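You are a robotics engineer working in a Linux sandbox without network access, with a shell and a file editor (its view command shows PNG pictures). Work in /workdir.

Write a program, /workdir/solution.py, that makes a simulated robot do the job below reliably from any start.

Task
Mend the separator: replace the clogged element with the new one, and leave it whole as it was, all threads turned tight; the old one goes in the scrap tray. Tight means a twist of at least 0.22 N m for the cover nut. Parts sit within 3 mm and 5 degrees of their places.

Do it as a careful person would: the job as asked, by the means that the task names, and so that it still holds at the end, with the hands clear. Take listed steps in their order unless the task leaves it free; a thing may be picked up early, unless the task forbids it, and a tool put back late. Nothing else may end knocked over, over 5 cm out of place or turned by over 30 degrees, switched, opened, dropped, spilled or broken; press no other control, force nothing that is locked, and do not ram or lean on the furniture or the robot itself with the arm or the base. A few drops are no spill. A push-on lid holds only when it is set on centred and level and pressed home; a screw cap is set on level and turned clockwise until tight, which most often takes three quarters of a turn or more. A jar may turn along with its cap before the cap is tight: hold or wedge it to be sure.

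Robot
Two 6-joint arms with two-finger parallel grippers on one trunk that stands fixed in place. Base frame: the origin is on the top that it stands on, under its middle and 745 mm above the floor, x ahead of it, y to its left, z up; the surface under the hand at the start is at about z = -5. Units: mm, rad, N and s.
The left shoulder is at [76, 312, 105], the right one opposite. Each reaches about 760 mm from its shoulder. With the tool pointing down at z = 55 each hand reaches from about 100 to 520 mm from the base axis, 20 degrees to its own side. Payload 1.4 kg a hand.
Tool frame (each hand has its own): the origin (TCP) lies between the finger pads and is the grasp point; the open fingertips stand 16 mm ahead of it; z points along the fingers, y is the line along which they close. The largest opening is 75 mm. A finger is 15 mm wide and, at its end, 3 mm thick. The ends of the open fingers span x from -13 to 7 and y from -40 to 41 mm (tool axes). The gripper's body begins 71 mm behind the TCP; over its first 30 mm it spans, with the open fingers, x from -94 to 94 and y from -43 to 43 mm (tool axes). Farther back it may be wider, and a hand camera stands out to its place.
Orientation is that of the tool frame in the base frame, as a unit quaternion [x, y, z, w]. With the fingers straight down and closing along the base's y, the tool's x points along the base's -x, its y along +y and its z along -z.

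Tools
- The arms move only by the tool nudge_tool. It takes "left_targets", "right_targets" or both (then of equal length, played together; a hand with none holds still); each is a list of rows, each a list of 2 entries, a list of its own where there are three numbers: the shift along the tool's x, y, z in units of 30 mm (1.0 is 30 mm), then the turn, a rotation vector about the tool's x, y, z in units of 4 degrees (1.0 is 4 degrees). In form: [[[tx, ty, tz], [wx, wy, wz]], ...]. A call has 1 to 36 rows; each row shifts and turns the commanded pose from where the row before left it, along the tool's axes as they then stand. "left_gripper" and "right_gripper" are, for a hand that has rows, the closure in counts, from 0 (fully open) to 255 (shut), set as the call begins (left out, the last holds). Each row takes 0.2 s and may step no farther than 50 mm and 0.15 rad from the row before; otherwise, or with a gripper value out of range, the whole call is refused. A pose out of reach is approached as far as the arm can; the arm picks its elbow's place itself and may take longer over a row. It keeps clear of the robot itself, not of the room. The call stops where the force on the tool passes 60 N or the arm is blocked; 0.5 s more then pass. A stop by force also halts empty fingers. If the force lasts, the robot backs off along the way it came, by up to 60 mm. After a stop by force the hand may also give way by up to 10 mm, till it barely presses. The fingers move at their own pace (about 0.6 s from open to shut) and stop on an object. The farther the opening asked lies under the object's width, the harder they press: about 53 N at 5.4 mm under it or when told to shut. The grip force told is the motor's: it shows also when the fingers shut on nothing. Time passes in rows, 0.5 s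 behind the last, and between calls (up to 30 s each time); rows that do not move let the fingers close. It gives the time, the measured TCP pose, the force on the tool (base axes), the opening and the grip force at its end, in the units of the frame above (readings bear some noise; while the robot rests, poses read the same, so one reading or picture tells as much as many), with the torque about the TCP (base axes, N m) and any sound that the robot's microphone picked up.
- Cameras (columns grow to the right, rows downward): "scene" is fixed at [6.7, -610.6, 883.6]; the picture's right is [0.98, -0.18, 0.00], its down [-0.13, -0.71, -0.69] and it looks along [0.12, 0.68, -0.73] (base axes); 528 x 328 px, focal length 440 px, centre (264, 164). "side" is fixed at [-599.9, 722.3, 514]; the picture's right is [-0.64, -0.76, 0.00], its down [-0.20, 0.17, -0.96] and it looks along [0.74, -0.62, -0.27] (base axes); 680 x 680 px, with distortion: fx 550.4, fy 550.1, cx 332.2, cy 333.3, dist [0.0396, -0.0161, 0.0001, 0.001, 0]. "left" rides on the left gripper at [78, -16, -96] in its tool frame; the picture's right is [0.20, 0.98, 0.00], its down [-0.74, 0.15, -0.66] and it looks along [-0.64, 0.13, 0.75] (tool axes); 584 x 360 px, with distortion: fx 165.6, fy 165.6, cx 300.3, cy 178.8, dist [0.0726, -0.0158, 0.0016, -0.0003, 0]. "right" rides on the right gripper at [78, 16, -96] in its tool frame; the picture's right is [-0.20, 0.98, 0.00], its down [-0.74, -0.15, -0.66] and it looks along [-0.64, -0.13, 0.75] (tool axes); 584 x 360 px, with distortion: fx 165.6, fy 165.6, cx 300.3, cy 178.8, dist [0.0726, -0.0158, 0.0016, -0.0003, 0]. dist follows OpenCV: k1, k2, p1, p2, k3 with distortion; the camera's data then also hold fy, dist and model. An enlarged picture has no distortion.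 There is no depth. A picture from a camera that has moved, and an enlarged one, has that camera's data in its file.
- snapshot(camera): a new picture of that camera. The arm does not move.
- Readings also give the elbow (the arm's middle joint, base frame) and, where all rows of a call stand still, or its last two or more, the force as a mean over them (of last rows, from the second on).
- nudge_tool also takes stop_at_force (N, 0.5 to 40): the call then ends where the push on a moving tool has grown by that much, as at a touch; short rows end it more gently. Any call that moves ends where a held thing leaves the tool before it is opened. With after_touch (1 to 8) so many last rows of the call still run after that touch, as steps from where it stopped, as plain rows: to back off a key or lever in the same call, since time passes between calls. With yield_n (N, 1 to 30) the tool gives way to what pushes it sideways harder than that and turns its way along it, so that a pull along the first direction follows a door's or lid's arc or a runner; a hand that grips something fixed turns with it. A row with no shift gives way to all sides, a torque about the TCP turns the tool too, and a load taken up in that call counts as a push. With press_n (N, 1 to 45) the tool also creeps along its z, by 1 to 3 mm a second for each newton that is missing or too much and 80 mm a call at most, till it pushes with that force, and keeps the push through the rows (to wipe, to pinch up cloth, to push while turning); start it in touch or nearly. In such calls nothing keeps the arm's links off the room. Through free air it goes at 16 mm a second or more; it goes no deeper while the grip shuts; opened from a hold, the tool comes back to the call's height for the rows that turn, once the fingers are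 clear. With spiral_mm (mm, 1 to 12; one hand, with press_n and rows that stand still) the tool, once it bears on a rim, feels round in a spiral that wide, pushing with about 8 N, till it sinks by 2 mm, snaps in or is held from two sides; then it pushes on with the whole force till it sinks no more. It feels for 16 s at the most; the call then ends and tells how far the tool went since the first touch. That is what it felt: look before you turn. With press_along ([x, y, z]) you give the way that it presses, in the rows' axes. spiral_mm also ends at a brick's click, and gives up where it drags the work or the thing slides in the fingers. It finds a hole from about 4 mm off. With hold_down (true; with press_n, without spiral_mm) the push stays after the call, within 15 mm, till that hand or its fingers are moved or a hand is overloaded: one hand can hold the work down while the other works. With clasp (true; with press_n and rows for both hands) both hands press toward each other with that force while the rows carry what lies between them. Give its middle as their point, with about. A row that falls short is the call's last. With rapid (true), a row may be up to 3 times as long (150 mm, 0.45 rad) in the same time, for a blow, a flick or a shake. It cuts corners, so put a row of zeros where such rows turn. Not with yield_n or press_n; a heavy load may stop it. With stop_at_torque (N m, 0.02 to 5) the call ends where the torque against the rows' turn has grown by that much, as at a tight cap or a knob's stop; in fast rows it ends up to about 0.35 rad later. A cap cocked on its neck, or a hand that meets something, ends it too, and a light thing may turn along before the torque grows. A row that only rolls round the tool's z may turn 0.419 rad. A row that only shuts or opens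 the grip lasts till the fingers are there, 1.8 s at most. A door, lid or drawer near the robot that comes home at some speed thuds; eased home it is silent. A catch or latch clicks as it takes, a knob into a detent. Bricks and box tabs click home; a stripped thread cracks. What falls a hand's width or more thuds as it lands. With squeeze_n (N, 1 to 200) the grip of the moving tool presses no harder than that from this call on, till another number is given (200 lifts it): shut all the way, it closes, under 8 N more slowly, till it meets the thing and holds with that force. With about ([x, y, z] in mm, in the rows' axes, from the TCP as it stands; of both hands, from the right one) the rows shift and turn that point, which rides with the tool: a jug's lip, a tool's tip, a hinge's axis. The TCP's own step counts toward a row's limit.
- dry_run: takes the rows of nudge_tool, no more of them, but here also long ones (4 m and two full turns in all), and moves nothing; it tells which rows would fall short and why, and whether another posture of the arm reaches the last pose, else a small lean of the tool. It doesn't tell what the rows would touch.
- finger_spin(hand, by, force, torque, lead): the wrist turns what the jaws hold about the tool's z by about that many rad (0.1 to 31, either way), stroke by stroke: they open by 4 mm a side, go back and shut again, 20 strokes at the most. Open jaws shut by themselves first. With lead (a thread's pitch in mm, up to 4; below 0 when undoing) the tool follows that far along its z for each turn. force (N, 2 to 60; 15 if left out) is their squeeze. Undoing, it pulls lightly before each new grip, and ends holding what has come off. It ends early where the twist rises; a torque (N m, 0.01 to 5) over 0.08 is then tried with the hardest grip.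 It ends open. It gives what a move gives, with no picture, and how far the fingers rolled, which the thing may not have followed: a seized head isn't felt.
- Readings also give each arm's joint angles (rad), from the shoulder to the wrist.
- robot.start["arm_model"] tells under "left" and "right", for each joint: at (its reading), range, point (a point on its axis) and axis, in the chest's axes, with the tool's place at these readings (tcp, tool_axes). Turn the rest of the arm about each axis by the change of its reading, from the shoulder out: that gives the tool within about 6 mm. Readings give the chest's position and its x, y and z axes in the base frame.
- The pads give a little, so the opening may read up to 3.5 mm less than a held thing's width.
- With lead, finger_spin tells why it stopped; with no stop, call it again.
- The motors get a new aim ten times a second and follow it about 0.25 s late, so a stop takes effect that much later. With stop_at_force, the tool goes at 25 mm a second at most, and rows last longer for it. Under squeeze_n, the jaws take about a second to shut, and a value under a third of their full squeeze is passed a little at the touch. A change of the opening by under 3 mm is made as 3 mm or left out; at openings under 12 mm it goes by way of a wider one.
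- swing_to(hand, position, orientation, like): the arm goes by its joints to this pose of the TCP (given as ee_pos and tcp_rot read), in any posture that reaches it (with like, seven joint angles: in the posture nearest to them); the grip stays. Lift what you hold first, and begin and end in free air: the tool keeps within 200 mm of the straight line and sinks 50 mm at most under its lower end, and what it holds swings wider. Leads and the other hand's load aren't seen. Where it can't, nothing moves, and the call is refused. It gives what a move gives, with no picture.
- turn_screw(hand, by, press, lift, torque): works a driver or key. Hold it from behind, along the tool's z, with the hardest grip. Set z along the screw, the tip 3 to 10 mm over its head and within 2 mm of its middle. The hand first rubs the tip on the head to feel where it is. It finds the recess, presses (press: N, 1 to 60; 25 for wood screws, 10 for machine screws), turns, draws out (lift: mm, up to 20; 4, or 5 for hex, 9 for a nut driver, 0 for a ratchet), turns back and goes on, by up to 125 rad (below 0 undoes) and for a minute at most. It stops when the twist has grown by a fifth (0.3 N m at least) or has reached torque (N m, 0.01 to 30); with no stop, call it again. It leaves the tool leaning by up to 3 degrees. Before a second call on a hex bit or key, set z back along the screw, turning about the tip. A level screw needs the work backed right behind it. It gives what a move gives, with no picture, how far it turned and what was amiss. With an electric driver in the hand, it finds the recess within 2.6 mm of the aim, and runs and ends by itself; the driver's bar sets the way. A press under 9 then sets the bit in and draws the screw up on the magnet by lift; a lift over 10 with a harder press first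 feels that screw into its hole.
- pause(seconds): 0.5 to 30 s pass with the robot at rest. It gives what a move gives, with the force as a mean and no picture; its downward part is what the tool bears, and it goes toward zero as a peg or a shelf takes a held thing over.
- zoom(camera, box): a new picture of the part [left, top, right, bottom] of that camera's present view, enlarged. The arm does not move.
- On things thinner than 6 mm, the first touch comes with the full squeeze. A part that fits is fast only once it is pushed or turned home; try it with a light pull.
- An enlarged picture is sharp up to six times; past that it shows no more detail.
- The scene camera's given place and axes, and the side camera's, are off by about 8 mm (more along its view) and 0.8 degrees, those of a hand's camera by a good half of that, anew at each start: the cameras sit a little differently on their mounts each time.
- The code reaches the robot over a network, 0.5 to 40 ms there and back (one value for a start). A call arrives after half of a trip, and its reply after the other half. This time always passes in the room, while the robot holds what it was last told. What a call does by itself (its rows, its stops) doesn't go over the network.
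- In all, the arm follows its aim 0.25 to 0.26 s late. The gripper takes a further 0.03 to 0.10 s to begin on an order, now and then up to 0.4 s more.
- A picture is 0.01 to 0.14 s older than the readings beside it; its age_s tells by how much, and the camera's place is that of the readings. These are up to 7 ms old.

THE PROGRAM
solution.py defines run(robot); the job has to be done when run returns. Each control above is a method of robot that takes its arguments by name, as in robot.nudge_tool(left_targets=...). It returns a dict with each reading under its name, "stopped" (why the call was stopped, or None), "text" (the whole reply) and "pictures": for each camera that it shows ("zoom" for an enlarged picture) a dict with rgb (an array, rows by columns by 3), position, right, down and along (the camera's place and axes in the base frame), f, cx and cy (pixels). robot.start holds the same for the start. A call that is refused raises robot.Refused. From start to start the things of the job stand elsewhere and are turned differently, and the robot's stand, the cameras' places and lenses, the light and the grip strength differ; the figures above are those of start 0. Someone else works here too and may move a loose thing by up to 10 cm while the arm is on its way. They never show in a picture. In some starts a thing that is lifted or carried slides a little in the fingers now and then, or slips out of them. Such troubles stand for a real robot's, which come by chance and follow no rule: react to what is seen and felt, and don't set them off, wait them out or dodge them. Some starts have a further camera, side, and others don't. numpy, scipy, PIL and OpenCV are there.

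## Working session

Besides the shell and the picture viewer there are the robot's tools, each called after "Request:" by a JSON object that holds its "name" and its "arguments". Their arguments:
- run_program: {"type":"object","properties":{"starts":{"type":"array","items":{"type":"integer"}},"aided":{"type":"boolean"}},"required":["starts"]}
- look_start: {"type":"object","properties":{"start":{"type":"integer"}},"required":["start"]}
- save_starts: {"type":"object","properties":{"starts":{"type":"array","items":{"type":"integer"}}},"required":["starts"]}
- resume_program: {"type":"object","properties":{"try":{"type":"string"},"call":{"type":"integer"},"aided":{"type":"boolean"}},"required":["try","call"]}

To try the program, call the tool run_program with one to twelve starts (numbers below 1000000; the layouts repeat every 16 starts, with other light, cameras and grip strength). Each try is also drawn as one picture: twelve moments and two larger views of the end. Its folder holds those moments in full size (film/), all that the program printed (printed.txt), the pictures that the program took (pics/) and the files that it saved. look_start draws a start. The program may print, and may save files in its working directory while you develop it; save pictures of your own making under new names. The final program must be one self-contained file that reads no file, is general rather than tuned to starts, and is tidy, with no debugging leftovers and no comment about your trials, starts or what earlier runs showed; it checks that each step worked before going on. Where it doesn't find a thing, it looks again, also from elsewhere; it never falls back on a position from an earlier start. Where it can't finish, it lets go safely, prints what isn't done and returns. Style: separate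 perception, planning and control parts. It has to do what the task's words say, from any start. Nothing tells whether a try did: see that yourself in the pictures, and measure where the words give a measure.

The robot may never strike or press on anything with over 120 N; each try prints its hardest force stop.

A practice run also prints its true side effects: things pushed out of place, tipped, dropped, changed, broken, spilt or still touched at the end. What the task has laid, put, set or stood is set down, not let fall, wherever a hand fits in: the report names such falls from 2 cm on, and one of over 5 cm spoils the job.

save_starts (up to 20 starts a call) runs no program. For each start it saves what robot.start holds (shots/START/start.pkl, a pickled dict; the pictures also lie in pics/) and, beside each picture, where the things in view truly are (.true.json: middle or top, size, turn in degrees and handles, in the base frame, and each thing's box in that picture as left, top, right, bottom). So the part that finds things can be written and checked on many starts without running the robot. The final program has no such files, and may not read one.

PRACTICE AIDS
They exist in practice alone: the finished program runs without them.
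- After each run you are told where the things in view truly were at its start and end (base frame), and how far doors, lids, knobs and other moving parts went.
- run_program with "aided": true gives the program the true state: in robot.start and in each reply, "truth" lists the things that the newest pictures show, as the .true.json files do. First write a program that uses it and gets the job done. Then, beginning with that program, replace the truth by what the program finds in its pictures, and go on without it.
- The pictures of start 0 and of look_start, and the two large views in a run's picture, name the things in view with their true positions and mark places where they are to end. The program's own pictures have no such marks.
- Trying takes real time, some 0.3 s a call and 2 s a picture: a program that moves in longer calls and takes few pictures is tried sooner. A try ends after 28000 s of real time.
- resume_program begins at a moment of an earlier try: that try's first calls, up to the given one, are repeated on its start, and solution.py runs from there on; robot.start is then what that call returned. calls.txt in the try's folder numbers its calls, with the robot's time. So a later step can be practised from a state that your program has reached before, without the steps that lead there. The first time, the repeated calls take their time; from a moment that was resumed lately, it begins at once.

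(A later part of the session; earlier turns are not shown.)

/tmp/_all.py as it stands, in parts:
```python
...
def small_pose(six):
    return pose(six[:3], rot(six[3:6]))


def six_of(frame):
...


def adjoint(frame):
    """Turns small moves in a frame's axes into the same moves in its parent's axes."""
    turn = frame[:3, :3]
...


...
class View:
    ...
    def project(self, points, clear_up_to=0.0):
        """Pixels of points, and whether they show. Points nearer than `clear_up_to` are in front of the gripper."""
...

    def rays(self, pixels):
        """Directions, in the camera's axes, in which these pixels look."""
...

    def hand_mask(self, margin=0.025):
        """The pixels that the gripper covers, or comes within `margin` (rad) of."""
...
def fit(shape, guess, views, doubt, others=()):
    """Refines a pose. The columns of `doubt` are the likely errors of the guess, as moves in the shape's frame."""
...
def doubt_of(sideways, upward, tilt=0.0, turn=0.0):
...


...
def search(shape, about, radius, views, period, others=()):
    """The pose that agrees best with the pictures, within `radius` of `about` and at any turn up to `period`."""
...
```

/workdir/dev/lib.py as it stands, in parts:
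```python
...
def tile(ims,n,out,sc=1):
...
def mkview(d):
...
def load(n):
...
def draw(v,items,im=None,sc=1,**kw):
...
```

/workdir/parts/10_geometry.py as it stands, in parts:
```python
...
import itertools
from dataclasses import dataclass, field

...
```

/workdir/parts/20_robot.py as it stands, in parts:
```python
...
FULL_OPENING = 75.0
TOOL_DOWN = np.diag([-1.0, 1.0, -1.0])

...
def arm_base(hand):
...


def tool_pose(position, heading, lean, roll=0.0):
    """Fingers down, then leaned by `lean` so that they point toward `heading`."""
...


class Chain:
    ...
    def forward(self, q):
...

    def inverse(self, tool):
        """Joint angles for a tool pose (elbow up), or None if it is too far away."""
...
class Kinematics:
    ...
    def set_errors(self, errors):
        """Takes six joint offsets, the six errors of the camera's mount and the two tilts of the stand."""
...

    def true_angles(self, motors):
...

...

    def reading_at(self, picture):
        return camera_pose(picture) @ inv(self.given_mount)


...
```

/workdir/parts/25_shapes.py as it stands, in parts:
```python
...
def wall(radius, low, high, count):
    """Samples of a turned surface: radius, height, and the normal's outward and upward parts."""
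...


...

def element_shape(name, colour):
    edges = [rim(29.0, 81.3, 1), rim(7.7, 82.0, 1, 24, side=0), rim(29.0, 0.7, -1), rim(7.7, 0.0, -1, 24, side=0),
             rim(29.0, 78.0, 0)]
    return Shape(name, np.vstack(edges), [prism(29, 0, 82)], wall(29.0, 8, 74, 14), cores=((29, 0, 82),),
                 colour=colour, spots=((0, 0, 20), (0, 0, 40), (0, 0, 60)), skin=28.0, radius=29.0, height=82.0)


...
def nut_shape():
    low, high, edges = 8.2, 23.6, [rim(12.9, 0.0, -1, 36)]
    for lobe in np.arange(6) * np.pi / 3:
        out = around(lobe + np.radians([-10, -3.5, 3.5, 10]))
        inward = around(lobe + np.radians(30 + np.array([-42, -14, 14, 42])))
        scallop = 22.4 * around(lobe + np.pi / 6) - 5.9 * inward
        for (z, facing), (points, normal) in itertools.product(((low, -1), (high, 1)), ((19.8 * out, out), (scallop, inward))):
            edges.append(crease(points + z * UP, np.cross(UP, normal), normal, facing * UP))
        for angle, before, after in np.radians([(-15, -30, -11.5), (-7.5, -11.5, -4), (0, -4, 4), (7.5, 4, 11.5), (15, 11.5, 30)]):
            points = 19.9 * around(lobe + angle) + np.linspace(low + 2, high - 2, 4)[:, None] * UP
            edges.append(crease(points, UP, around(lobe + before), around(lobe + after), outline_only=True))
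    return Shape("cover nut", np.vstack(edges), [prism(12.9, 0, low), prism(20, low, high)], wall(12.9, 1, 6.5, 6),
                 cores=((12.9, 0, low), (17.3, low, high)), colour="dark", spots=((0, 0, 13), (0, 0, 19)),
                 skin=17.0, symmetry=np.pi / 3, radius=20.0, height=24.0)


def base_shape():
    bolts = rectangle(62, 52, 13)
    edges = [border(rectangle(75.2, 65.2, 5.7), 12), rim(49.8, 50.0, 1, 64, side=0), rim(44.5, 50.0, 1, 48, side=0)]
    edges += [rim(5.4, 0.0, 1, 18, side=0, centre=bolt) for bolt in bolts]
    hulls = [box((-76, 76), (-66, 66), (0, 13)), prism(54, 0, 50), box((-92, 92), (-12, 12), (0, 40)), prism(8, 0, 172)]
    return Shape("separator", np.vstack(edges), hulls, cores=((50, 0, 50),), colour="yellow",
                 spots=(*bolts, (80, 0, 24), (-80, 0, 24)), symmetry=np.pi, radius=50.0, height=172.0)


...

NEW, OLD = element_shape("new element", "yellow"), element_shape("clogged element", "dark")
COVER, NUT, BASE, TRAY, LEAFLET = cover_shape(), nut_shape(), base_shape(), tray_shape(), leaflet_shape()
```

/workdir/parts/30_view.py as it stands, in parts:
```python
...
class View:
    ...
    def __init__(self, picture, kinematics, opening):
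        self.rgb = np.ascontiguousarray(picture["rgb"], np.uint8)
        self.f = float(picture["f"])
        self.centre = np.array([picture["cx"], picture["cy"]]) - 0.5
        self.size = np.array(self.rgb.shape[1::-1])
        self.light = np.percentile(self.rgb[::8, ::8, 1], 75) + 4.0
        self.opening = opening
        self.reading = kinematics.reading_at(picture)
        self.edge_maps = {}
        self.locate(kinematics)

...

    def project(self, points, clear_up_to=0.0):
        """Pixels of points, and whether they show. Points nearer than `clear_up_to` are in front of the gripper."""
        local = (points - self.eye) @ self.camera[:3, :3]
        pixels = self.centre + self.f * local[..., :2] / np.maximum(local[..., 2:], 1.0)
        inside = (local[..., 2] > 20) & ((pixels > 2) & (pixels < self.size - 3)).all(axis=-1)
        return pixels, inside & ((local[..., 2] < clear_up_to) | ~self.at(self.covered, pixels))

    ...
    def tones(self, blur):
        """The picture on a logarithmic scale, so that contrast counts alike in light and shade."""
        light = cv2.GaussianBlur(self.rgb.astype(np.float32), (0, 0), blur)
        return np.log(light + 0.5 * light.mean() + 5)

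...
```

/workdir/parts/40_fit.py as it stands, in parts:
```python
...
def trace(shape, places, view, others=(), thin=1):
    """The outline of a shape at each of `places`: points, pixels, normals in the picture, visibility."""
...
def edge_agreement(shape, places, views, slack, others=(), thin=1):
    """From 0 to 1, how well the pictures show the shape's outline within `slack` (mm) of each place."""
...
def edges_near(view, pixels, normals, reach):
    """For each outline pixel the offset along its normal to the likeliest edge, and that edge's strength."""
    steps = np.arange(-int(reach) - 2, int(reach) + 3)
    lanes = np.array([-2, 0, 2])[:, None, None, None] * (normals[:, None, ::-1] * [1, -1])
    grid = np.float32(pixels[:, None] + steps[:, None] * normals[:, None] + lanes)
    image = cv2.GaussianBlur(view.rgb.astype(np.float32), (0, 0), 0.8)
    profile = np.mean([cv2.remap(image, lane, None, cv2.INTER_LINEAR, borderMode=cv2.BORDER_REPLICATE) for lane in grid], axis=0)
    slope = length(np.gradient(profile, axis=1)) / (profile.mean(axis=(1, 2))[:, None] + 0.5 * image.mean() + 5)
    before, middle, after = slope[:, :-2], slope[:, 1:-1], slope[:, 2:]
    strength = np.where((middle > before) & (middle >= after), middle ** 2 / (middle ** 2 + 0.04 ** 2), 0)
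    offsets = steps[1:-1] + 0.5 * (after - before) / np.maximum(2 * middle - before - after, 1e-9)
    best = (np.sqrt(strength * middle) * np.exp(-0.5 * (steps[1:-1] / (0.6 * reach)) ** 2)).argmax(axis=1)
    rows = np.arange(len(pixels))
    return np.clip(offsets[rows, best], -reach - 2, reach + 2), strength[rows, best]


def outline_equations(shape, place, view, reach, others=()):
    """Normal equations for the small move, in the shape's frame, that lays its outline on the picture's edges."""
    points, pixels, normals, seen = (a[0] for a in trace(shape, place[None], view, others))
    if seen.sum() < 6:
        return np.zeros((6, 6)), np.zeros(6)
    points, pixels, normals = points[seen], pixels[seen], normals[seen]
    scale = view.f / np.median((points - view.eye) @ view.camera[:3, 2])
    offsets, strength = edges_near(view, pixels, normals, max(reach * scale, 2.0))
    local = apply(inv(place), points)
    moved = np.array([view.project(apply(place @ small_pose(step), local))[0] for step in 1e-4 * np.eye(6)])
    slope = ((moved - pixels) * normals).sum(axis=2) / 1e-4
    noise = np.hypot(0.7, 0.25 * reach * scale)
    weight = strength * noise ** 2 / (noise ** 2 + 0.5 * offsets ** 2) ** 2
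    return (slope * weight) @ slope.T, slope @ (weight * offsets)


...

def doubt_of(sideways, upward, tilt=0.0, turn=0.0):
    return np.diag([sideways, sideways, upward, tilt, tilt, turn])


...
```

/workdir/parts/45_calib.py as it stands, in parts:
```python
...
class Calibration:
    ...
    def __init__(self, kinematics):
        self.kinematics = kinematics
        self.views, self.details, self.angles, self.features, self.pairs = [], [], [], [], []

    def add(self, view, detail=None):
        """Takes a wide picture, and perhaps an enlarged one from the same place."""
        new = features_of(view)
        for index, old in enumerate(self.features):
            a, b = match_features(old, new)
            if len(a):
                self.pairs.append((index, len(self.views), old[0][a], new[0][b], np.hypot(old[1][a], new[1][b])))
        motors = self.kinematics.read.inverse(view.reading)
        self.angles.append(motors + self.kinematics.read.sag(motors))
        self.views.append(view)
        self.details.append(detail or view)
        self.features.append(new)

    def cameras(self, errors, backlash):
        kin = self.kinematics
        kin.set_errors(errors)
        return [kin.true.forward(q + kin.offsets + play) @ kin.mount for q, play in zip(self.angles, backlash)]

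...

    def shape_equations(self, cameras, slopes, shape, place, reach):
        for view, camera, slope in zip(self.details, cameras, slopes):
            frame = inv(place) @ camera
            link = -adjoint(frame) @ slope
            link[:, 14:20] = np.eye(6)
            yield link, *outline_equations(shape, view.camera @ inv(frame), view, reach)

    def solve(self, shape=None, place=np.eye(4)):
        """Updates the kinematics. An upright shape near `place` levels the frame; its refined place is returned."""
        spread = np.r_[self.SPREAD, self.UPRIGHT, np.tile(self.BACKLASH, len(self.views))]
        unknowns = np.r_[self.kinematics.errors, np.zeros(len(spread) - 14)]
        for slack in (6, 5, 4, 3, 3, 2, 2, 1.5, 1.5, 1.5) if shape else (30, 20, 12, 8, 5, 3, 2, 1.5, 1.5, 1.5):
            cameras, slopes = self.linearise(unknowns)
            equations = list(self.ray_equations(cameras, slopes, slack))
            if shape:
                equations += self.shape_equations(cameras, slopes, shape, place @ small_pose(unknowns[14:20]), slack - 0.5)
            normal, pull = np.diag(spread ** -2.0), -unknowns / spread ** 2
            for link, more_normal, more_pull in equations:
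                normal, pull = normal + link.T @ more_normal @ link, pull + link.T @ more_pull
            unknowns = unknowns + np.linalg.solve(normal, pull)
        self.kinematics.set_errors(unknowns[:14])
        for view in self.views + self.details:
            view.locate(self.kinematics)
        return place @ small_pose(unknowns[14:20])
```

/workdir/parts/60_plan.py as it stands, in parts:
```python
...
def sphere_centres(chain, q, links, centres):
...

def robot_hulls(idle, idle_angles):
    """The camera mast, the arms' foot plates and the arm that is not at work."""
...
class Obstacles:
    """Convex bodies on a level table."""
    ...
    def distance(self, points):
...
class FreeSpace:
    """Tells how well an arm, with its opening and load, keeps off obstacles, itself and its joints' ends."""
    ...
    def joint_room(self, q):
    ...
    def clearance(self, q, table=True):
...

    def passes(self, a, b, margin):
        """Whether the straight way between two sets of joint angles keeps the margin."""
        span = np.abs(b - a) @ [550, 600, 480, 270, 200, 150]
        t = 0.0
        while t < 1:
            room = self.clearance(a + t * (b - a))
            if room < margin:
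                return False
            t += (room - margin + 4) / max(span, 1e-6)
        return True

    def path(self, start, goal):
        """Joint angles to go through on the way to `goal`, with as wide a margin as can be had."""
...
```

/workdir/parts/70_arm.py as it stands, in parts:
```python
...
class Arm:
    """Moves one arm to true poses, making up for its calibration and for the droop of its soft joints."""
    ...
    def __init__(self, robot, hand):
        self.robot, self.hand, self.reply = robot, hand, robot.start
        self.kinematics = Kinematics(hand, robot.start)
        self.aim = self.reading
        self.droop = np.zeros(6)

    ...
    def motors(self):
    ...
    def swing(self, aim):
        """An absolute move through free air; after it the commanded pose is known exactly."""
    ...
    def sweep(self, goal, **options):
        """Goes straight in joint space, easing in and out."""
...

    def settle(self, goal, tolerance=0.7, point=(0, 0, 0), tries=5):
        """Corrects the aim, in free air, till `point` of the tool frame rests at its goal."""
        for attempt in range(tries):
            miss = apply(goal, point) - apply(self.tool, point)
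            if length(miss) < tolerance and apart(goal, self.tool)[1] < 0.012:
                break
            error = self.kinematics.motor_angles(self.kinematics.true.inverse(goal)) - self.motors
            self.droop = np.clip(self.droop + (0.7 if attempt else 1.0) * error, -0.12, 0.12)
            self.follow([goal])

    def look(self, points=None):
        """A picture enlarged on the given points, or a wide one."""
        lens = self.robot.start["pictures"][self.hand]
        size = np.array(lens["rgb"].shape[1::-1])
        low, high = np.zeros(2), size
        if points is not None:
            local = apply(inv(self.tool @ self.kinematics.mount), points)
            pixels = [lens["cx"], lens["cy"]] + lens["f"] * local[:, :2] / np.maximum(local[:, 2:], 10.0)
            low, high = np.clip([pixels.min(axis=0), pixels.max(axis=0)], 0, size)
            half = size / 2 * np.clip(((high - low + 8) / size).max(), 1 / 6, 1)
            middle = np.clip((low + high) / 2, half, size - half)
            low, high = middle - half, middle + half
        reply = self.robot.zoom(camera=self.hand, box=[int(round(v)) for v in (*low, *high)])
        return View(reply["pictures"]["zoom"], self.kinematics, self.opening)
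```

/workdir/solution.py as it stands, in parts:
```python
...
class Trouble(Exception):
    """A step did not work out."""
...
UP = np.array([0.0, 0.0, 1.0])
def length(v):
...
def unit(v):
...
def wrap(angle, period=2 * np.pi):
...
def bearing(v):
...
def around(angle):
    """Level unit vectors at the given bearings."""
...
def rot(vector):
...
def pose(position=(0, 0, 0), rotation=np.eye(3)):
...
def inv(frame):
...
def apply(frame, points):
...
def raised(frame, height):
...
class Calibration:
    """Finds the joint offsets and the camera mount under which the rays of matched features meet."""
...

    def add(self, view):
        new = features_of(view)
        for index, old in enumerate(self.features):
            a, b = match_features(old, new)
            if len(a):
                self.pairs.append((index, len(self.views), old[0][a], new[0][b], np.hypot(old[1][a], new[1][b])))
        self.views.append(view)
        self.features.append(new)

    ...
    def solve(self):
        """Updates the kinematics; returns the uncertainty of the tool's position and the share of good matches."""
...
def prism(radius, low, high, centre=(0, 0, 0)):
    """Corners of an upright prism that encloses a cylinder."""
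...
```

```bash
cd /workdir && cat > parts/50_scene.py <<'E'
class Scene:
    """Where the things stand, as far as it is known."""

    def __init__(self):
        self.places = {}

    @property
    def table(self):
        return self.places[BASE][2, 3] if BASE in self.places else -5.0

    def on_stud(self, height):
        return self.places[BASE][:3, 3] + height * UP

    def stack(self):
        """The things that make up the separator just now."""
        return [shape for shape, place in self.places.items() if length((place[:3, 3] - self.on_stud(0))[:2]) < 20]

    def hulls(self, without=()):
        return [apply(place, hull) for shape, place in self.places.items() if shape not in without for hull in shape.hulls]

    def others(self, shape):
        return [(other, place) for other, place in self.places.items() if other is not shape and other.cores]

    def camera_of(self, view, doubt):
        """The camera's pose as the bolted base shows it. `doubt` is given in the camera's axes."""
        known = self.places[BASE]
        seen = fit(BASE, known, [view], adjoint(inv(known) @ view.camera) @ doubt, self.others(BASE))
        return known @ inv(seen) @ view.camera


E
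cat > parts/62_sites.py <<'E'
def viewpoints(space, target, distances, elevations, count, seed=0):
    """Joint angles, clearance and camera place of postures from which the hand camera has a free view of `target`."""
    random, kinematics, found = np.random.default_rng(seed), space.kinematics, []
    for _ in range(150 * count):
        elevation = random.uniform(*elevations)
        sight = np.cos(elevation) * around(random.uniform(-np.pi, np.pi)) - np.sin(elevation) * UP
        eye = target - random.uniform(*distances) * sight
        past_fingers = unit([random.uniform(-0.7, 0.7), random.uniform(-0.6, -0.4), 1.0])
        axes = rot(random.uniform(-np.pi, np.pi) * sight) @ rot(np.pi * unit(past_fingers + sight))
        q = kinematics.true.inverse(pose(eye, axes) @ inv(kinematics.mount))
        room = space.clearance(q)
        if room > 20 and space.joint_room(q) > 0.07 and space.sees(q, eye, target):
            found.append((q, room, eye))
            if len(found) == count:
                break
    return found


def spread_out(candidates, target, count):
    """Of the viewpoints, a few that look from directions far apart, in the order of the arm's swing."""
    sights, chosen = np.array([unit(eye - target) for _, _, eye in candidates]), [0]
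    while len(chosen) < min(count, len(candidates)):
        chosen.append((sights @ sights[chosen].T).max(axis=1).argmin())
    return sorted((candidates[i][0] for i in chosen), key=lambda q: q[0]) if candidates else []


def work_zone(hand, centre):
    """The room that the working arm needs at the separator."""
    toward = unit((arm_base(hand) - centre) * [1, 1, 0])
    return np.vstack([prism(60, 0, 480, centre), prism(170, 80, 480, centre + 150 * toward), prism(200, -100, 400, arm_base(hand))])


def witness_posts(space, worker, centre):
    """Postures from which the idle arm's camera watches the separator from the side, the best first."""
    def merit(candidate):
        _, room, eye = candidate
        across = abs(np.sin(bearing(eye - centre) - bearing(centre - arm_base(worker))))
        return min(room, 70) + 60 * across - 0.1 * length(eye - centre)

    candidates = viewpoints(space, centre + 130 * UP, (290, 420), (0.3, 0.6), 150)
    return [q for q, _, _ in sorted(candidates, key=merit, reverse=True)]


@dataclass
class Grip:
    """How a part is taken: by a leaned tool whose lowest finger corner is `toe` above the part's foot."""
    width: float
    toe: float
    past: float                 # how far that corner reaches past the part's axis
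    lean: float
    opening: float
    squeeze: float

    def tool(self, place, heading):
        """The tool's pose for a part that stands at `place`."""
        corner = place + self.toe * UP + self.past * around(heading)
        return tool_pose(corner, heading, self.lean) @ pose(-FINGER_CORNER)


GRIPS = {NUT: Grip(39.0, 4.0, 7.0, np.radians(42), 54.0, 25.0), COVER: Grip(36.0, 100.0, 6.0, np.radians(58), 60.0, 35.0),
         OLD: Grip(58.0, 47.0, 8.0, np.radians(50), 75.0, 18.0), NEW: Grip(58.0, 47.0, 8.0, np.radians(50), 75.0, 18.0)}


E
sed -i 's/^TOOL_DOWN = /FINGER_CORNER = np.array([7.0, 0.0, 16.0])\nTOOL_DOWN = /' parts/20_robot.py
python - <<'E'
s=open('parts/60_plan.py').read()
s=s.replace("    def passes(",'''    def sees(self, q, eye, target):
        """Whether the first part of the sight line keeps off the obstacles and the arm's own links."""
        line = eye + np.linspace(0.05, 0.7, 14)[:, None] * (target - eye)
        own = sphere_centres(self.kinematics.true, q, self.links, self.centres)[self.links < 5]
        return self.obstacles.distance(line).min() > 15 and length(line[:, None] - own).min() > 75

    def passes(''')
open('parts/60_plan.py','w').write(s)
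s=open('parts/20_robot.py').read()
s=s.replace("    def reading_at(",'''    def anchor(self, reading, camera):
        """Sets the joint offsets from one known pose of the camera; this holds near that posture."""
        change = self.true.inverse(camera @ inv(self.mount)) - self.true_angles(self.read.inverse(reading))
        self.set_errors(self.errors + np.r_[change, np.zeros(8)])

    def reading_at(''')
open('parts/20_robot.py','w').write(s)
E
cat > parts/75_cell.py <<'E'
SURVEY = [(0.0, -0.1, -0.25, -0.12, 0.85, -1.5), (0.0, -0.5, -0.05, -0.45, 0.0, 0.0), (0.1, -0.5, 0.0, -0.12, -0.85, 1.5),
          (0.1, 0.3, -0.7, -0.12, -0.95, 1.3), (0.55, 0.2, -0.7, -0.4, -0.6, -0.6), (0.6, -0.15, -0.2, -0.12, -0.85, 1.5),
          (0.7, -0.8, 0.05, -0.15, 0.0, 0.0), (1.0, -0.5, 0.05, -0.12, -0.8, 1.7), (1.05, 0.25, -0.75, -0.12, -0.5, 1.2),
          (1.2, -0.3, -0.2, -0.3, 0.0, 0.0), (1.4, -0.6, 0.05, -0.4, 0.7, 0.6), (1.5, 0.3, -0.7, -0.12, 0.95, -1.3),
          (1.5, -0.45, 0.0, -0.12, 0.85, -1.5), (0.8, -0.1, -0.25, -0.12, 0.85, -1.7)]
RAISED = np.array([0.0, -0.5, 0.0, -0.2, 0.0, 0.0])


class Cell:
    """The two arms in their scene: one works, and the other holds its camera on the separator."""

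    def __init__(self, robot):
        self.arm, self.witness = Arm(robot, "right"), Arm(robot, "left")
        self.scene = Scene()

    def space(self, opening=FULL_OPENING, load=(), without=()):
        hulls = robot_hulls(self.witness.kinematics, self.witness.angles) + self.scene.hulls(without)
        return FreeSpace(self.arm.kinematics, Obstacles(self.scene.table, hulls), opening, load)

    def raise_arms(self):
        for arm in (self.witness, self.arm):
            arm.sweep(arm.angles + [0, -0.3, -0.3, 0, 0, 0])
            arm.swing(arm.kinematics.read.forward(np.r_[arm.motors[0], RAISED[1:]]))
        self.witness.sweep(np.r_[1.2, RAISED[1:]])

    def survey(self):
        """Calibrates the working arm and finds the things on the table."""
        arm, places, calibration = self.arm, self.scene.places, Calibration(self.arm.kinematics)
        for q in SURVEY:
            arm.sweep(np.array(q))
            calibration.add(arm.look())
        calibration.solve()
        for shape in (BASE, NEW, TRAY, LEAFLET):
            place = search(shape, pose([300, -50, self.scene.table]), 480, calibration.views, shape.symmetry)
            places[shape] = fit(shape, place, calibration.views, doubt_of(3, 5 * (shape is BASE), 0, 0.03))
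            if shape is BASE:
                places[BASE] = calibration.solve(BASE, places[BASE])
        for shape, height in ((OLD, SEAT), (COVER, SEAT), (NUT, NUT_SEAT)):
            places[shape] = raised(places[BASE], height)
        middle, space = self.scene.on_stud(70), self.space()
        candidates = [c for c in viewpoints(space, middle, (190, 300), (0.5, 1.1), 100) if c[1] > 40]
        for q in spread_out(candidates, middle, 7):
            arm.travel(space, q)
            calibration.add(arm.look(), arm.look(np.vstack(self.scene.hulls((NEW, TRAY, LEAFLET)))))
        calibration.solve()
        places[BASE] = calibration.solve(BASE, fit(BASE, places[BASE], calibration.details[len(SURVEY):], doubt_of(3, 3, 0, 0.02)))
        for shape in (NEW, TRAY, LEAFLET):
            places[shape][2, 3] = self.scene.table
            places[shape] = fit(shape, places[shape], calibration.views, doubt_of(3, 0, 0, 0.02))
        for shape, height in ((OLD, SEAT), (COVER, SEAT), (NUT, NUT_SEAT + 1)):
            places[shape] = raised(places[BASE], height)
        places[NUT] = fit(NUT, places[NUT], calibration.details[len(SURVEY):], doubt_of(1.5, 2, 0, 0.6))
        return calibration

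    def post_witness(self):
        """Brings the idle arm's camera to the separator's side and finds where it then is."""
        centre = self.scene.on_stud(0)
        hulls = robot_hulls(self.arm.kinematics, self.arm.angles) + self.scene.hulls() + [work_zone(self.arm.hand, centre)]
        space = FreeSpace(self.witness.kinematics, Obstacles(self.scene.table, hulls), FULL_OPENING)
        self.witness.travel(space, witness_posts(space, self.arm.hand, centre)[0])
        for margin, doubt in ((60, doubt_of(10, 10, 0.04, 0.04)), (10, doubt_of(2, 2, 0.01, 0.01))):
            view = self.witness.look(prism(95 + margin, -margin, 50 + margin, centre))
            self.witness.kinematics.anchor(view.reading, self.scene.camera_of(view, doubt))


E
sed -i 's/^NEW, OLD = /SEAT, NUT_SEAT, STUD_TIP = 43.0, 155.0, 172.0\nNEW, OLD = /' parts/25_shapes.py
python - <<'E'
s=open('parts/70_arm.py').read()
s=s.replace("    def settle(",'''    def travel(self, space, goal):
        for q in space.path(self.angles, goal):
            if not self.sweep(q):
                raise Trouble("the arm was stopped on its way")

    def settle(''')
open('parts/70_arm.py','w').write(s)
E
cat > dev/dbg.py <<'E'
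import pickle,time,os,traceback
np.set_printoptions(precision=2,suppress=True,linewidth=170)
def pe(e): return np.r_[np.degrees(e[:6]),e[6:9],np.degrees(e[9:])]
def p6(T): s=six_of(T); return np.r_[s[:3],np.degrees(s[3:])].round(1)
LOG=[];VIEWS=[];NOTE=open('note.txt','w')
def note(*a): print(*a,file=NOTE,flush=True)
_send,_look=Arm.send,Arm.look
def send(self,aims,opening=None,**o):
    r=_send(self,aims,opening,**o)
    LOG.append(dict(hand=self.hand,aims=aims[-3:],aim=self.aim,opening=opening,o=o,droop=self.droop.copy(),tool=self.tool,r={k:v for k,v in self.reply.items() if k!='pictures'})); 
    if self.reply['stopped']: note('STOP',self.reply['stopped'])
    return r
def look(self,points=None):
    v=_look(self,points); v.hand=self.hand; v.log=len(LOG)-1; v.index=len(VIEWS); VIEWS.append(v); return v
Arm.send,Arm.look=send,look
def dump(cell,**more):
    V=[dict({k:x for k,x in v.__dict__.items() if k not in('edge_maps','covered','rgb')},png=cv2.imencode('.png',v.rgb)[1]) for v in VIEWS]
    pickle.dump(dict(log=LOG,views=V,errors={a.hand:a.kinematics.errors for a in (cell.arm,cell.witness)},mounts={a.hand:a.kinematics.given_mount for a in (cell.arm,cell.witness)},places={s.name:p for s,p in cell.scene.places.items()},**more),open('d.pkl','wb'))
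SHAPES={s.name:s for s in (NEW,OLD,COVER,NUT,BASE,TRAY,LEAFLET)}
def save_state(cell,name):
    pickle.dump(dict(arms=[(a.kinematics.errors,a.kinematics.given_mount,a.aim,a.droop,a.lens) for a in (cell.arm,cell.witness)],places={s.name:p for s,p in cell.scene.places.items()}),open(name+'.state','wb')); note('STATE',name,max(a.reply['clock'] for a in (cell.arm,cell.witness)))
def load_state(robot,path,cls):
    S=pickle.load(open(path,'rb')); robot.start['pictures']={h:s[4] for h,s in zip(('right','left'),S['arms'])}; cell=cls(robot)
    for a,s in zip((cell.arm,cell.witness),S['arms']):
        a.kinematics.given_mount=s[1]; a.kinematics.set_errors(s[0]); a.aim,a.droop=s[2:4]
    cell.scene.places={SHAPES[k]:p for k,p in S['places'].items()}; return cell
E
python - <<'E'
s=open('parts/70_arm.py').read()
s=s.replace('        lens = self.robot.start["pictures"][self.hand]\n','').replace('lens["','self.lens["').replace("        self.aim = self.reading\n","        self.lens = robot.start[\"pictures\"][hand]\n        self.aim = self.reading\n")
open('parts/70_arm.py','w').write(s)
E
cat > dev/e4.py <<'E'
def run(robot):
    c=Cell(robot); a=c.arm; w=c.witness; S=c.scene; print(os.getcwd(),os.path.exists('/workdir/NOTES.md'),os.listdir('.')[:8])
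    try:
        c.raise_arms(); c.survey(); print(pe(a.kinematics.errors),p6(inv(S.places[BASE])@S.places[NUT]))
        a.travel(c.space(),np.r_[0.6,RAISED[1:]])
        c.post_witness(); print(pe(w.kinematics.errors))
        N=S.places[NUT]; g=GRIPS[NUT]; h=bearing(N[:3,3]-arm_base('right')); h+=wrap(bearing(N[:3,0])-h,np.pi/3)
        T=g.tool(N[:3,3],h); pre=T@pose([0,0,-70])
        v=w.look(prism(30,-10,35,N[:3,3])); print('wit',p6(inv(N)@fit(NUT,N,[v],doubt_of(1.5,1.5,0,.1))))
        a.travel(c.space(),a.kinematics.true.inverse(pre)); save_state(c,'pre')
        for d in (-70,-30,0):
            G=T@pose([0,0,d]); a.line(G); print('miss',p6(inv(G)@a.tool))
            for i in range(3): a.settle(G,tries=1,tolerance=.3); print('   ',p6(inv(G)@a.tool))
            v=a.look(prism(30,-10,35,N[:3,3])); print('hand',p6(inv(N)@fit(NUT,N,[v],doubt_of(1.5,1.5,0,.1))))
        w.look(prism(100,0,250,S.on_stud(0)))
        save_state(c,'at')
    finally: dump(c)
E
cat > mk.sh <<'E'
cd /workdir; cat parts/*.py ${1:+dev/dbg.py dev/$1.py} > solution.py; python -m py_compile solution.py
E
sh mk.sh e4
```

```text
(no output)
```

Request:
{"name": "run_program", "arguments": {"starts": [9], "aided": true}}

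```text
start 9: the program ran to its end; ended at 168 s after 80 calls; force stops 0; side effects: none; picture: runs/009_start9/film.png
truly, at the start (base frame, mm): new element middle [57.0, -117.0, 37.0], turned 80.0 degrees; filter cover middle [180.0, 40.0, 95.0], turned -81.0 degrees; cover nut middle [180.0, 40.0, 164.0], turned -85.0 degrees; clogged element middle [180.0, 40.0, 80.0], turned -81.0 degrees; scrap top [248.0, -192.0, 0.0], turned -81.0 degrees; scrap tray middle [248.0, -192.0, 13.0], turned -81.0 degrees; leaflet middle [446.0, 131.0, 128.0], turned -68.0 degrees
truly, at the end (base frame, mm): new element middle [57.0, -117.0, 37.0], turned 80.0 degrees; filter cover middle [180.0, 40.0, 95.0], turned -81.0 degrees; cover nut middle [180.0, 40.0, 164.0], turned -85.0 degrees; clogged element middle [180.0, 40.0, 80.0], turned -81.0 degrees; scrap top [248.0, -192.0, 0.0], turned -81.0 degrees; leaflet middle [446.0, 131.0, 128.0], turned -68.0 degrees; scrap tray middle [248.0, -192.0, 13.0], turned -81.0 degrees
truly, parts that move: click torque wrench handle turns from 0 (shut) to 8 (open) degrees: -0 at the start, -0 to -0 on the way, -0 at the end; torque wrench head turns from -1 (shut) to 4 (open) degrees: 0 at the start, 0 to 0 on the way, 0 at the end
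/workdir/runs/009_start9 True ['note.txt', '.link', 'solution.py', 'printed.txt', 'pics']
[  0.     0.52  -0.22  -0.9    1.13   3.95   0.27   2.2  -13.67  -0.05  -0.47  -0.33   0.28  -0.97] [ -0.2  -0.4 158.1  -0.    0.   26.9]
[ 0.11 -0.61  0.33 -3.1   0.03 -2.62  0.    0.    0.    0.    0.    0.    0.    0.  ]
wit [ 4.   0.9 -2.7  0.   0.  -1.1]
miss [-1.4  1.2 -2.8 -0.1 -0.2 -0.3]
    [ 0.5  0.5  0.8 -0.1 -0.1 -0.2]
    [ 1.7 -0.8  1.4 -0.1  0.4  0.2]
    [ 0.7 -0.1  1.1 -0.1  0.1  0.2]
hand [ 0.1 -1.6 -2.   0.   0.  -1.2]
miss [-1.5 -0.3 -2.8  0.1 -0.2  0.4]
    [ 0.9  0.3  0.9  0.2 -0.3 -0. ]
    [ 1.2  0.7  1.5 -0.1  0.2 -0.3]
    [-0.5 -0.4 -0.2  0.1  0.2 -0.2]
hand [-0.1 -3.  -2.1 -0.  -0.  -1.9]
miss [-2.8  0.2 -1.6  0.1 -0.1 -0.1]
    [ 0.6  0.2  0.4 -0.3  0.3  0.1]
    [ 0.5 -0.3  1.7  0.1 -0.   0.1]
    [ 1.3 -0.2  1.7  0.1  0.3  0.1]
hand [-1.3 -0.5 -1.6 -0.  -0.  -2.9]
```

```bash
cd /workdir && cat >> dev/lib.py <<'E'
SHAPES={s.name:s for s in (NEW,OLD,COVER,NUT,BASE,TRAY,LEAFLET)}
def p6(T): s=six_of(T); return np.r_[s[:3],np.degrees(s[3:])].round(1)
def rundir(r=None):
    return sorted(glob.glob(f'/workdir/runs/{r or ""}*'),key=os.path.getmtime)[-1]
def loadrun(r=None):
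    D=pickle.load(open(rundir(r)+'/d.pkl','rb')); V=[]
    for d in D['views']:
        d['rgb']=cv2.imdecode(d.pop('png'),1); v=mkview(d); v.covered=v.hand_mask(); V.append(v)
    D['views']=V; D['P']={SHAPES[k]:p for k,p in D['places'].items()}; return D
def upright(v,im=None):
    im=v.rgb if im is None else im; u=v.project(v.eye+v.camera[:3,:3]@v.rays([v.size/2])[0]*100+UP)[0]-v.size/2
    return np.ascontiguousarray(np.rot90(im,int(np.round(np.arctan2(u[0],-u[1])/(np.pi/2)))%4))
E
cd dev; cat > t12.py <<'E'
from lib import *
D=loadrun(); V=D['views']; P=D['P']
tile([upright(v,draw(v,[(s,P[s]) for s in (BASE,NUT)])) for v in V[-7:]],4,'/workdir/v/a.png',.8)
E
python t12.py; tail -3 ../runs/009_start9/calls.txt; cat ../runs/009_start9/note.txt; du -sh ../runs/009_start9; df -h /workdir | tail -1
```

```text
78 168.2 s nudge_tool
79 168.2 s zoom
80 168.3 s zoom
STATE pre 158.3
STATE at 168.2
33M	../runs/009_start9
/dev/vda        252G  2.4G   79G   3% /
```

View /workdir/v/a.png

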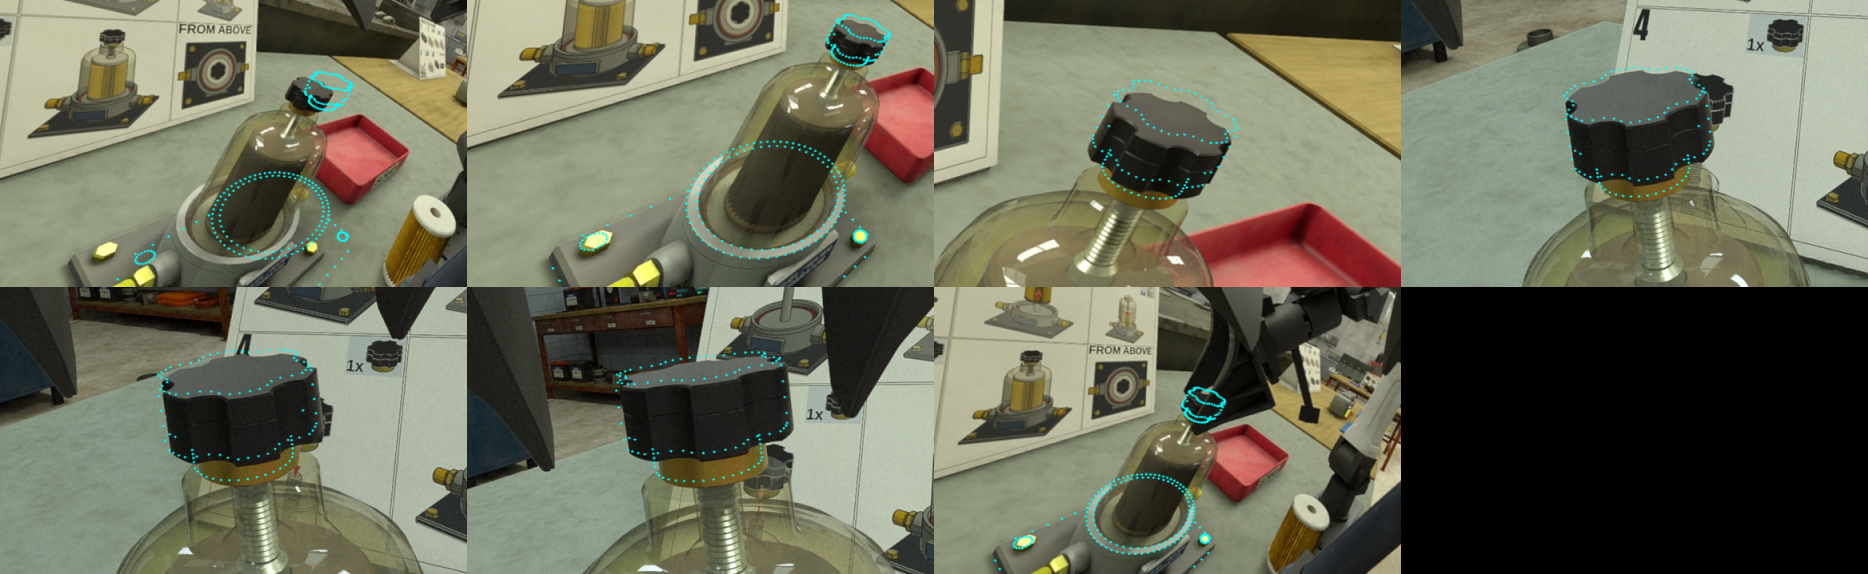

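```bash
cd /workdir && python - <<'E'
s=open('parts/40_fit.py').read()
a=s.index("def outline_equations"); b=s.index("def doubt_of")
s=s[:a]+'''def outline_slopes(shape, place, view, others):
    """The visible outline: pixels, normals, pixels per mm, and how it shifts with small moves in the shape's frame."""
    points, pixels, normals, seen = (a[0] for a in trace(shape, place[None], view, others))
    points, pixels, normals = points[seen], pixels[seen], normals[seen]
    depth = (points - view.eye) @ view.camera[:3, 2]
    pull = np.column_stack([view.f * normals, ((view.centre - pixels) * normals).sum(axis=1)]) / depth[:, None]
    pull = pull @ view.camera[:3, :3].T @ place[:3, :3]
    scale = view.f / max((place[:3, 3] - view.eye) @ view.camera[:3, 2], 50.0)
    return pixels, normals, scale, np.column_stack([pull, np.cross(apply(inv(place), points), pull)])


def outline_equations(shape, place, view, reach, others):
    """Normal equations for the small move, in the shape's frame, that lays its outline on the picture's edges."""
    pixels, normals, scale, slope = outline_slopes(shape, place, view, others)
    if len(pixels) < 6:
        return np.zeros((6, 6)), np.zeros(6)
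    offsets, strength = edges_near(view, pixels, normals, max(reach * scale, 2.0))
    noise = np.hypot(0.7, 0.25 * reach * scale)
    weight = strength * noise ** 2 / (noise ** 2 + 0.5 * offsets ** 2) ** 2
    return (slope.T * weight) @ slope, slope.T @ (weight * offsets)


def home_in(shape, guess, views, doubt, others):
    """A coarse-to-fine random search for a few different moves that explain the pictures, in multiples of `doubt`."""
    random, count = np.random.default_rng(0), doubt.shape[1]
    slopes = np.vstack([slope / scale for *_, scale, slope in (outline_slopes(shape, guess, v, others) for v in views)]) @ doubt
    squares, axes = np.linalg.eigh(slopes.T @ slopes / max(len(slopes), 1))
    effect = np.sqrt(np.maximum(squares, 1e-12))
    best, slack = np.zeros((1, count)), max(effect.max() / 2, 0.8)
    tries = 1.3 * random.normal(size=(int(min(40 * np.prod(np.hypot(1, 2 * effect / slack)), 2500)), count))
    while slack > 0.35:
        tries = np.vstack([best, tries])
        places = guess @ np.array([small_pose(move) for move in tries @ (doubt @ axes).T])
        scores = edge_agreement(shape, places, views, slack + 0.3, others, thin=2) - 0.002 * (tries ** 2).sum(axis=1)
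        tries, best = tries[np.argsort(-scores)], []
        while len(tries) and len(best) < 6:
            best.append(tries[0])
            tries = tries[length((tries - tries[0]) * effect) > slack]
        slack *= 0.7
        tries = np.repeat(best, 40, axis=0) + random.normal(size=(40 * len(best), count)) * np.minimum(0.6, 0.7 * slack / effect)
    return np.array(best[:3]) @ axes.T


@dataclass
class Sighting:
    place: np.ndarray
    score: float                # how well the outline lies on edges, from 0 to 1
    weight: np.ndarray          # the inverse covariance of the place, in the shape's frame


def fit(shape, guess, views, doubt, others=()):
    """Refines a pose. The columns of `doubt` are the likely errors of the guess, as moves in the shape's frame."""
    sightings = []
    for amounts in home_in(shape, guess, views, doubt, others):
        for reach in (2.5, 2.0, 1.5, 1.2, 1.0, 0.8, 0.8):
            equations = [outline_equations(shape, guess @ small_pose(doubt @ amounts), view, reach, others) for view in views]
            normal, pull = (sum(terms) for terms in zip(*equations))
            amounts = amounts + np.linalg.solve(np.eye(len(amounts)) + doubt.T @ normal @ doubt, doubt.T @ pull - amounts)
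        place = guess @ small_pose(doubt @ amounts)
        score = edge_agreement(shape, place[None], views, 0.5, others)[0] - 0.002 * amounts @ amounts
        sightings.append(Sighting(place, score, normal))
    return max(sightings, key=lambda sighting: sighting.score)


'''+s[b:]
s=s.replace("    image = cv2.GaussianBlur(view.rgb.astype(np.float32), (0, 0), 0.8)\n","").replace("cv2.remap(image,","cv2.remap(view.smooth,").replace("0.5 * image.mean() + 5","view.shade")
open('parts/40_fit.py','w').write(s)
s=open('parts/30_view.py').read()
s=s.replace("        self.opening = opening\n","        self.smooth = cv2.GaussianBlur(self.rgb.astype(np.float32), (0, 0), 0.8)\n        self.shade = 0.5 * float(self.rgb.mean()) + 5.0\n        self.opening = opening\n").replace("light + 0.5 * light.mean() + 5","light + self.shade")
open('parts/30_view.py','w').write(s)
s=open('dev/lib.py').read().replace("; return v\n","; v.smooth=cv2.GaussianBlur(v.rgb.astype(np.float32),(0,0),.8); v.shade=.5*float(v.rgb.mean())+5; return v\n"); open('dev/lib.py','w').write(s)
s=open('dev/dbg.py').read().replace("'covered','rgb'","'covered','rgb','smooth'"); open('dev/dbg.py','w').write(s)
s=open('parts/25_shapes.py').read()
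s=s.replace("np.vstack(edges), hulls, cores=((50, 0, 50),)","np.vstack(edges), hulls, np.vstack([wall(7.0, 56, 124, 10), wall(4.8, 133, 166, 12)]),\n                 cores=((50, 0, 50),)")
open('parts/25_shapes.py','w').write(s)
E
cd dev; cat > t22.py <<'E'
from lib import *
rng=np.random.default_rng(1)
for n in [int(a) for a in sys.argv[1:]]:
    D=load(n); R=pickle.load(open(f'/workdir/data/p{n}.pkl','rb')); B=R['B']; oth=[(OLD,raised(B,43)),(NUT,R['N'])]; o=[]; t=time.time()
    for _,z in D['close'][:8]:
        s=fit(BASE,B,[z],doubt_of(2,2,.007,.007),oth); d=doubt_of(12,12,.04,.04)
        u=fit(BASE,B@small_pose(d@rng.normal(size=6)),[z],d,oth)
        N=fit(NUT,s.place@inv(B)@R['N'],[z],doubt_of(.7,2,0,.1))
        o.append([s.score,u.score,length(apply(inv(s.place)@u.place,[0,0,100])-[0,0,100]),N.score,*(inv(s.place)@N.place)[:3,3]])
    print(n,round(time.time()-t)); print(np.array(o).T)
E
(python t22.py 0 2 9 > /tmp/o1 &  python t22.py 12 14 15 >/tmp/o2; wait; cat /tmp/o1 /tmp/o2) 2>&1
```

```text
0 5
[[  0.65   0.57   0.66   0.64   0.63   0.65   0.67   0.64]
 [  0.65   0.6    0.67   0.65   0.61   0.63   0.66   0.63]
 [  0.27   0.55   0.02   2.21   0.15   0.02   0.06   0.06]
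 [  0.63   0.6    0.57   0.61   0.55   0.62   0.63   0.59]
 [  1.35   1.79   1.65   0.89   1.47   0.73   1.73   1.87]
 [ -0.33  -0.04  -0.84   0.8    0.49  -0.04  -0.83  -0.34]
 [158.03 158.01 157.47 157.99 157.35 157.88 157.37 157.33]]
2 5
[[  0.66   0.67   0.54   0.62   0.68   0.62   0.64   0.6 ]
 [  0.66   0.67   0.53   0.51   0.68   0.59   0.63   0.6 ]
 [  0.07   0.39   0.15   4.45   0.02   0.24   0.06   0.35]
 [  0.64   0.65   0.64   0.46   0.64   0.65   0.63   0.66]
 [ -0.23  -0.83  -0.63   0.29   0.16   0.28  -0.51  -0.4 ]
 [  0.31  -0.07  -0.76  -1.09  -1.2   -0.22  -0.39   0.08]
 [155.34 155.59 155.58 155.46 155.31 155.73 155.22 155.74]]
9 5
[[  0.63   0.63   0.68   0.65   0.63   0.63   0.61   0.65]
 [  0.63   0.62   0.67   0.64   0.59   0.64   0.6    0.64]
 [  0.23   0.41   0.08   0.1    0.22   1.56   0.02   0.03]
 [  0.64   0.63   0.59   0.65   0.62   0.67   0.56   0.61]
 [  1.09   0.98   1.28   1.22   0.11   1.02   1.11   1.5 ]
 [ -0.39  -0.49  -1.55  -0.86  -1.22  -1.46  -0.45  -0.62]
 [156.66 155.84 156.1  156.52 156.02 156.26 156.75 156.28]]
12 5
[[  0.63   0.66   0.7    0.62   0.62   0.6    0.64   0.65]
 [  0.62   0.67   0.69   0.63   0.6    0.57   0.64   0.65]
 [  0.02   1.22   0.03   0.13   0.04   0.24   0.06   0.03]
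 [  0.65   0.68   0.53   0.67   0.61   0.54   0.62   0.66]
 [  1.26   1.03   1.61   0.96   1.44   1.68   1.62   0.68]
 [  0.02  -0.9   -1.12  -1.19   0.72  -0.13  -0.32  -0.7 ]
 [157.63 158.04 157.9  157.01 157.39 158.14 158.03 157.06]]
14 5
[[  0.46   0.56   0.54   0.4    0.54   0.63   0.66   0.65]
 [  0.39   0.54   0.57   0.22   0.54   0.62   0.65   0.64]
 [ 19.47   0.89   4.66  40.87   1.8    0.03   0.2    0.53]
 [  0.51   0.56   0.61   0.51   0.54   0.53   0.61   0.58]
 [  0.6    0.92   0.83   0.27   0.11   0.5    1.3    0.54]
 [  0.12  -0.31  -0.51  -1.45  -0.47  -0.18  -0.48  -0.32]
 [155.39 155.89 155.83 155.62 155.72 155.6  155.95 156.21]]
15 5
[[  0.62   0.67   0.69   0.57   0.63   0.67   0.68   0.63]
 [  0.54   0.66   0.68   0.58   0.6    0.67   0.69   0.63]
 [  0.67   0.01   0.12   0.37   0.1    0.05   0.1    0.09]
 [  0.63   0.57   0.48   0.59   0.64   0.65   0.64   0.65]
 [  1.38   0.46   1.     0.38   1.19   0.54   0.28   0.85]
 [ -0.56  -0.54  -0.82  -1.41  -0.89  -0.71  -1.3    0.21]
 [154.51 155.01 155.04 154.28 154.59 155.09 154.64 154.9 ]]
```

```bash
cd /workdir && python - <<'E'
s=open('parts/25_shapes.py').read().replace("19.8 * out","19.7 * out").replace("19.9 * around","19.8 * around")
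s=s.replace("def element_shape(",'''def joined(lower, upper, place):
    """One shape made of two on the same axis; `place` is the upper one's pose in the frame of the lower."""
    edges, height = upper.edges.copy(), place[2, 3]
    edges[:, :12] = (edges[:, :12].reshape(-1, 3) @ place[:3, :3].T).reshape(-1, 12)
    edges[:, 2] += height
    return replace(lower, edges=np.vstack([lower.edges, edges]),
                   turned=np.vstack([lower.turned, upper.turned + [0, height, 0, 0]]),
                   cores=lower.cores + tuple((radius, low + height, high + height) for radius, low, high in upper.cores))


def element_shape(''')
open('parts/25_shapes.py','w').write(s)
s=open('parts/10_geometry.py').read().replace("import dataclass, field","import dataclass, field, replace"); open('parts/10_geometry.py','w').write(s)
s=open('parts/30_view.py').read()
s=s.replace("    def project(",'''    def shift(self, correction):
        """Corrects where the picture was taken from."""
        self.tool, self.camera = correction @ self.tool, correction @ self.camera
        self.eye = self.camera[:3, 3]

    def project(''')
open('parts/30_view.py','w').write(s)
s=open('parts/45_calib.py').read()
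s=s.replace("self.views, self.details, self.angles, self.features, self.pairs = [], [], [], [], []","self.views, self.angles, self.features, self.pairs, self.sightings = [], [], [], [], {}")
s=s.replace('''    def add(self, view, detail=None):
        """Takes a wide picture, and perhaps an enlarged one from the same place."""
''','''    def add(self, view):
''').replace("        self.details.append(detail or view)\n","").replace("self.views + self.details","self.views")
a=s.index("    def shape_equations"); b=s.index("        spread = np.r_")
s=s[:a]+'''    def sighting_equations(self, cameras, slopes, place):
        for i, (seen, weight) in self.sightings.items():
            frame = inv(place) @ cameras[i]
            link, miss = -adjoint(frame) @ slopes[i], six_of(frame @ seen)
            link[:, 14:20] = np.eye(6)
            weight = 0.3 * weight / np.sqrt(1 + miss @ weight @ miss / 50)
            yield link, weight, weight @ miss

    def solve(self, place=np.eye(4)):
        """Updates the kinematics. The sighted thing, upright near `place`, levels the frame; its place is returned."""
'''+s[b:]
s=s.replace("(6, 5, 4, 3, 3, 2, 2, 1.5, 1.5, 1.5) if shape else ","").replace('''            if shape:
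                equations += self.shape_equations(cameras, slopes, shape, place @ small_pose(unknowns[14:20]), slack - 0.5)
''','''            equations += self.sighting_equations(cameras, slopes, place @ small_pose(unknowns[14:20]))
''')
s=s.replace("    def cameras(",'''    def add_sighting(self, index, camera, sighting):
        self.sightings[index] = inv(camera) @ sighting.place, sighting.weight

    def cameras(''')
open('parts/45_calib.py','w').write(s)
s=open('parts/50_scene.py').read()
s=s[:s.index("    def camera_of")].rstrip()+"\n\n\n"; open('parts/50_scene.py','w').write(s)
s=open('parts/75_cell.py').read()
a=s.index("        for shape in (BASE, NEW, TRAY, LEAFLET):"); b=s.index("    def post_witness")
s=s[:a]+'''        for shape in (BASE, NEW, TRAY, LEAFLET):
            place = search(shape, pose([300, -50, self.scene.table]), 480, calibration.views, shape.symmetry)
            places[shape] = fit(shape, place, calibration.views, doubt_of(3, 5, 0, 0.03)).place
        for shape, height in ((OLD, SEAT), (COVER, SEAT), (NUT, NUT_SEAT)):
            places[shape] = raised(places[BASE], height)
        self.measure_separator(calibration)
        for shape in (NEW, TRAY, LEAFLET):
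            places[shape][2, 3] = self.scene.table
            places[shape] = fit(shape, places[shape], calibration.views, doubt_of(4, 0, 0, 0.02)).place

    def measure_separator(self, calibration):
        """Looks at the separator from close by, which also sharpens the calibration where the work is done."""
        arm, scene, places = self.arm, self.scene, self.scene.places
        middle, space, details = scene.on_stud(70), self.space(), {}
        candidates = [c for c in viewpoints(space, middle, (190, 300), (0.5, 1.1), 100) if c[1] > 40]
        for q in spread_out(candidates, middle, 7):
            arm.travel(space, q)
            calibration.add(arm.look())
            view = details[len(calibration.views) - 1] = arm.look(np.vstack(scene.hulls((NEW, TRAY, LEAFLET))))
            view.shift(places[BASE] @ inv(fit(BASE, places[BASE], [view], doubt_of(4, 4, 0.02, 0.02), scene.others(BASE)).place))
        nut = inv(places[BASE]) @ fit(NUT, raised(places[NUT], 1), list(details.values()), doubt_of(0, 2.5, 0, 0.6)).place
        whole, element = joined(BASE, NUT, nut), [(OLD, places[OLD])]
        for index, view in details.items():
            calibration.add_sighting(index, view.camera, fit(whole, places[BASE], [view], doubt_of(2, 2, 0.015, 0.015), element))
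        base = calibration.solve(places[BASE])
        places.update({BASE: base, OLD: raised(base, SEAT), COVER: raised(base, SEAT), NUT: base @ nut})

'''+s[b:]
a=s.index("        for margin, doubt in")
s=s[:a]+'''        base, element = self.scene.places[BASE], [(OLD, self.scene.places[OLD])]
        whole = joined(BASE, NUT, inv(base) @ self.scene.places[NUT])
        for margin, doubt in ((40, doubt_of(15, 15, 0.04, 0.04)), (5, doubt_of(4, 4, 0.02, 0.02))):
            view = self.witness.look(np.vstack([prism(95 + margin, -margin, 10, centre), prism(25 + margin, 170, 185 + margin, centre)]))
            sighting = fit(whole, base, [view], doubt, element)
            self.witness.kinematics.anchor(view.reading, base @ inv(sighting.place) @ view.camera)


'''
open('parts/75_cell.py','w').write(s)
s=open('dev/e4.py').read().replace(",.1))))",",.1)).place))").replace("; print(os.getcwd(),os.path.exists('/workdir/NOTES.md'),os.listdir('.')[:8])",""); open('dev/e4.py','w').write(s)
E
sh mk.sh e4
```

```text
(no output)
```

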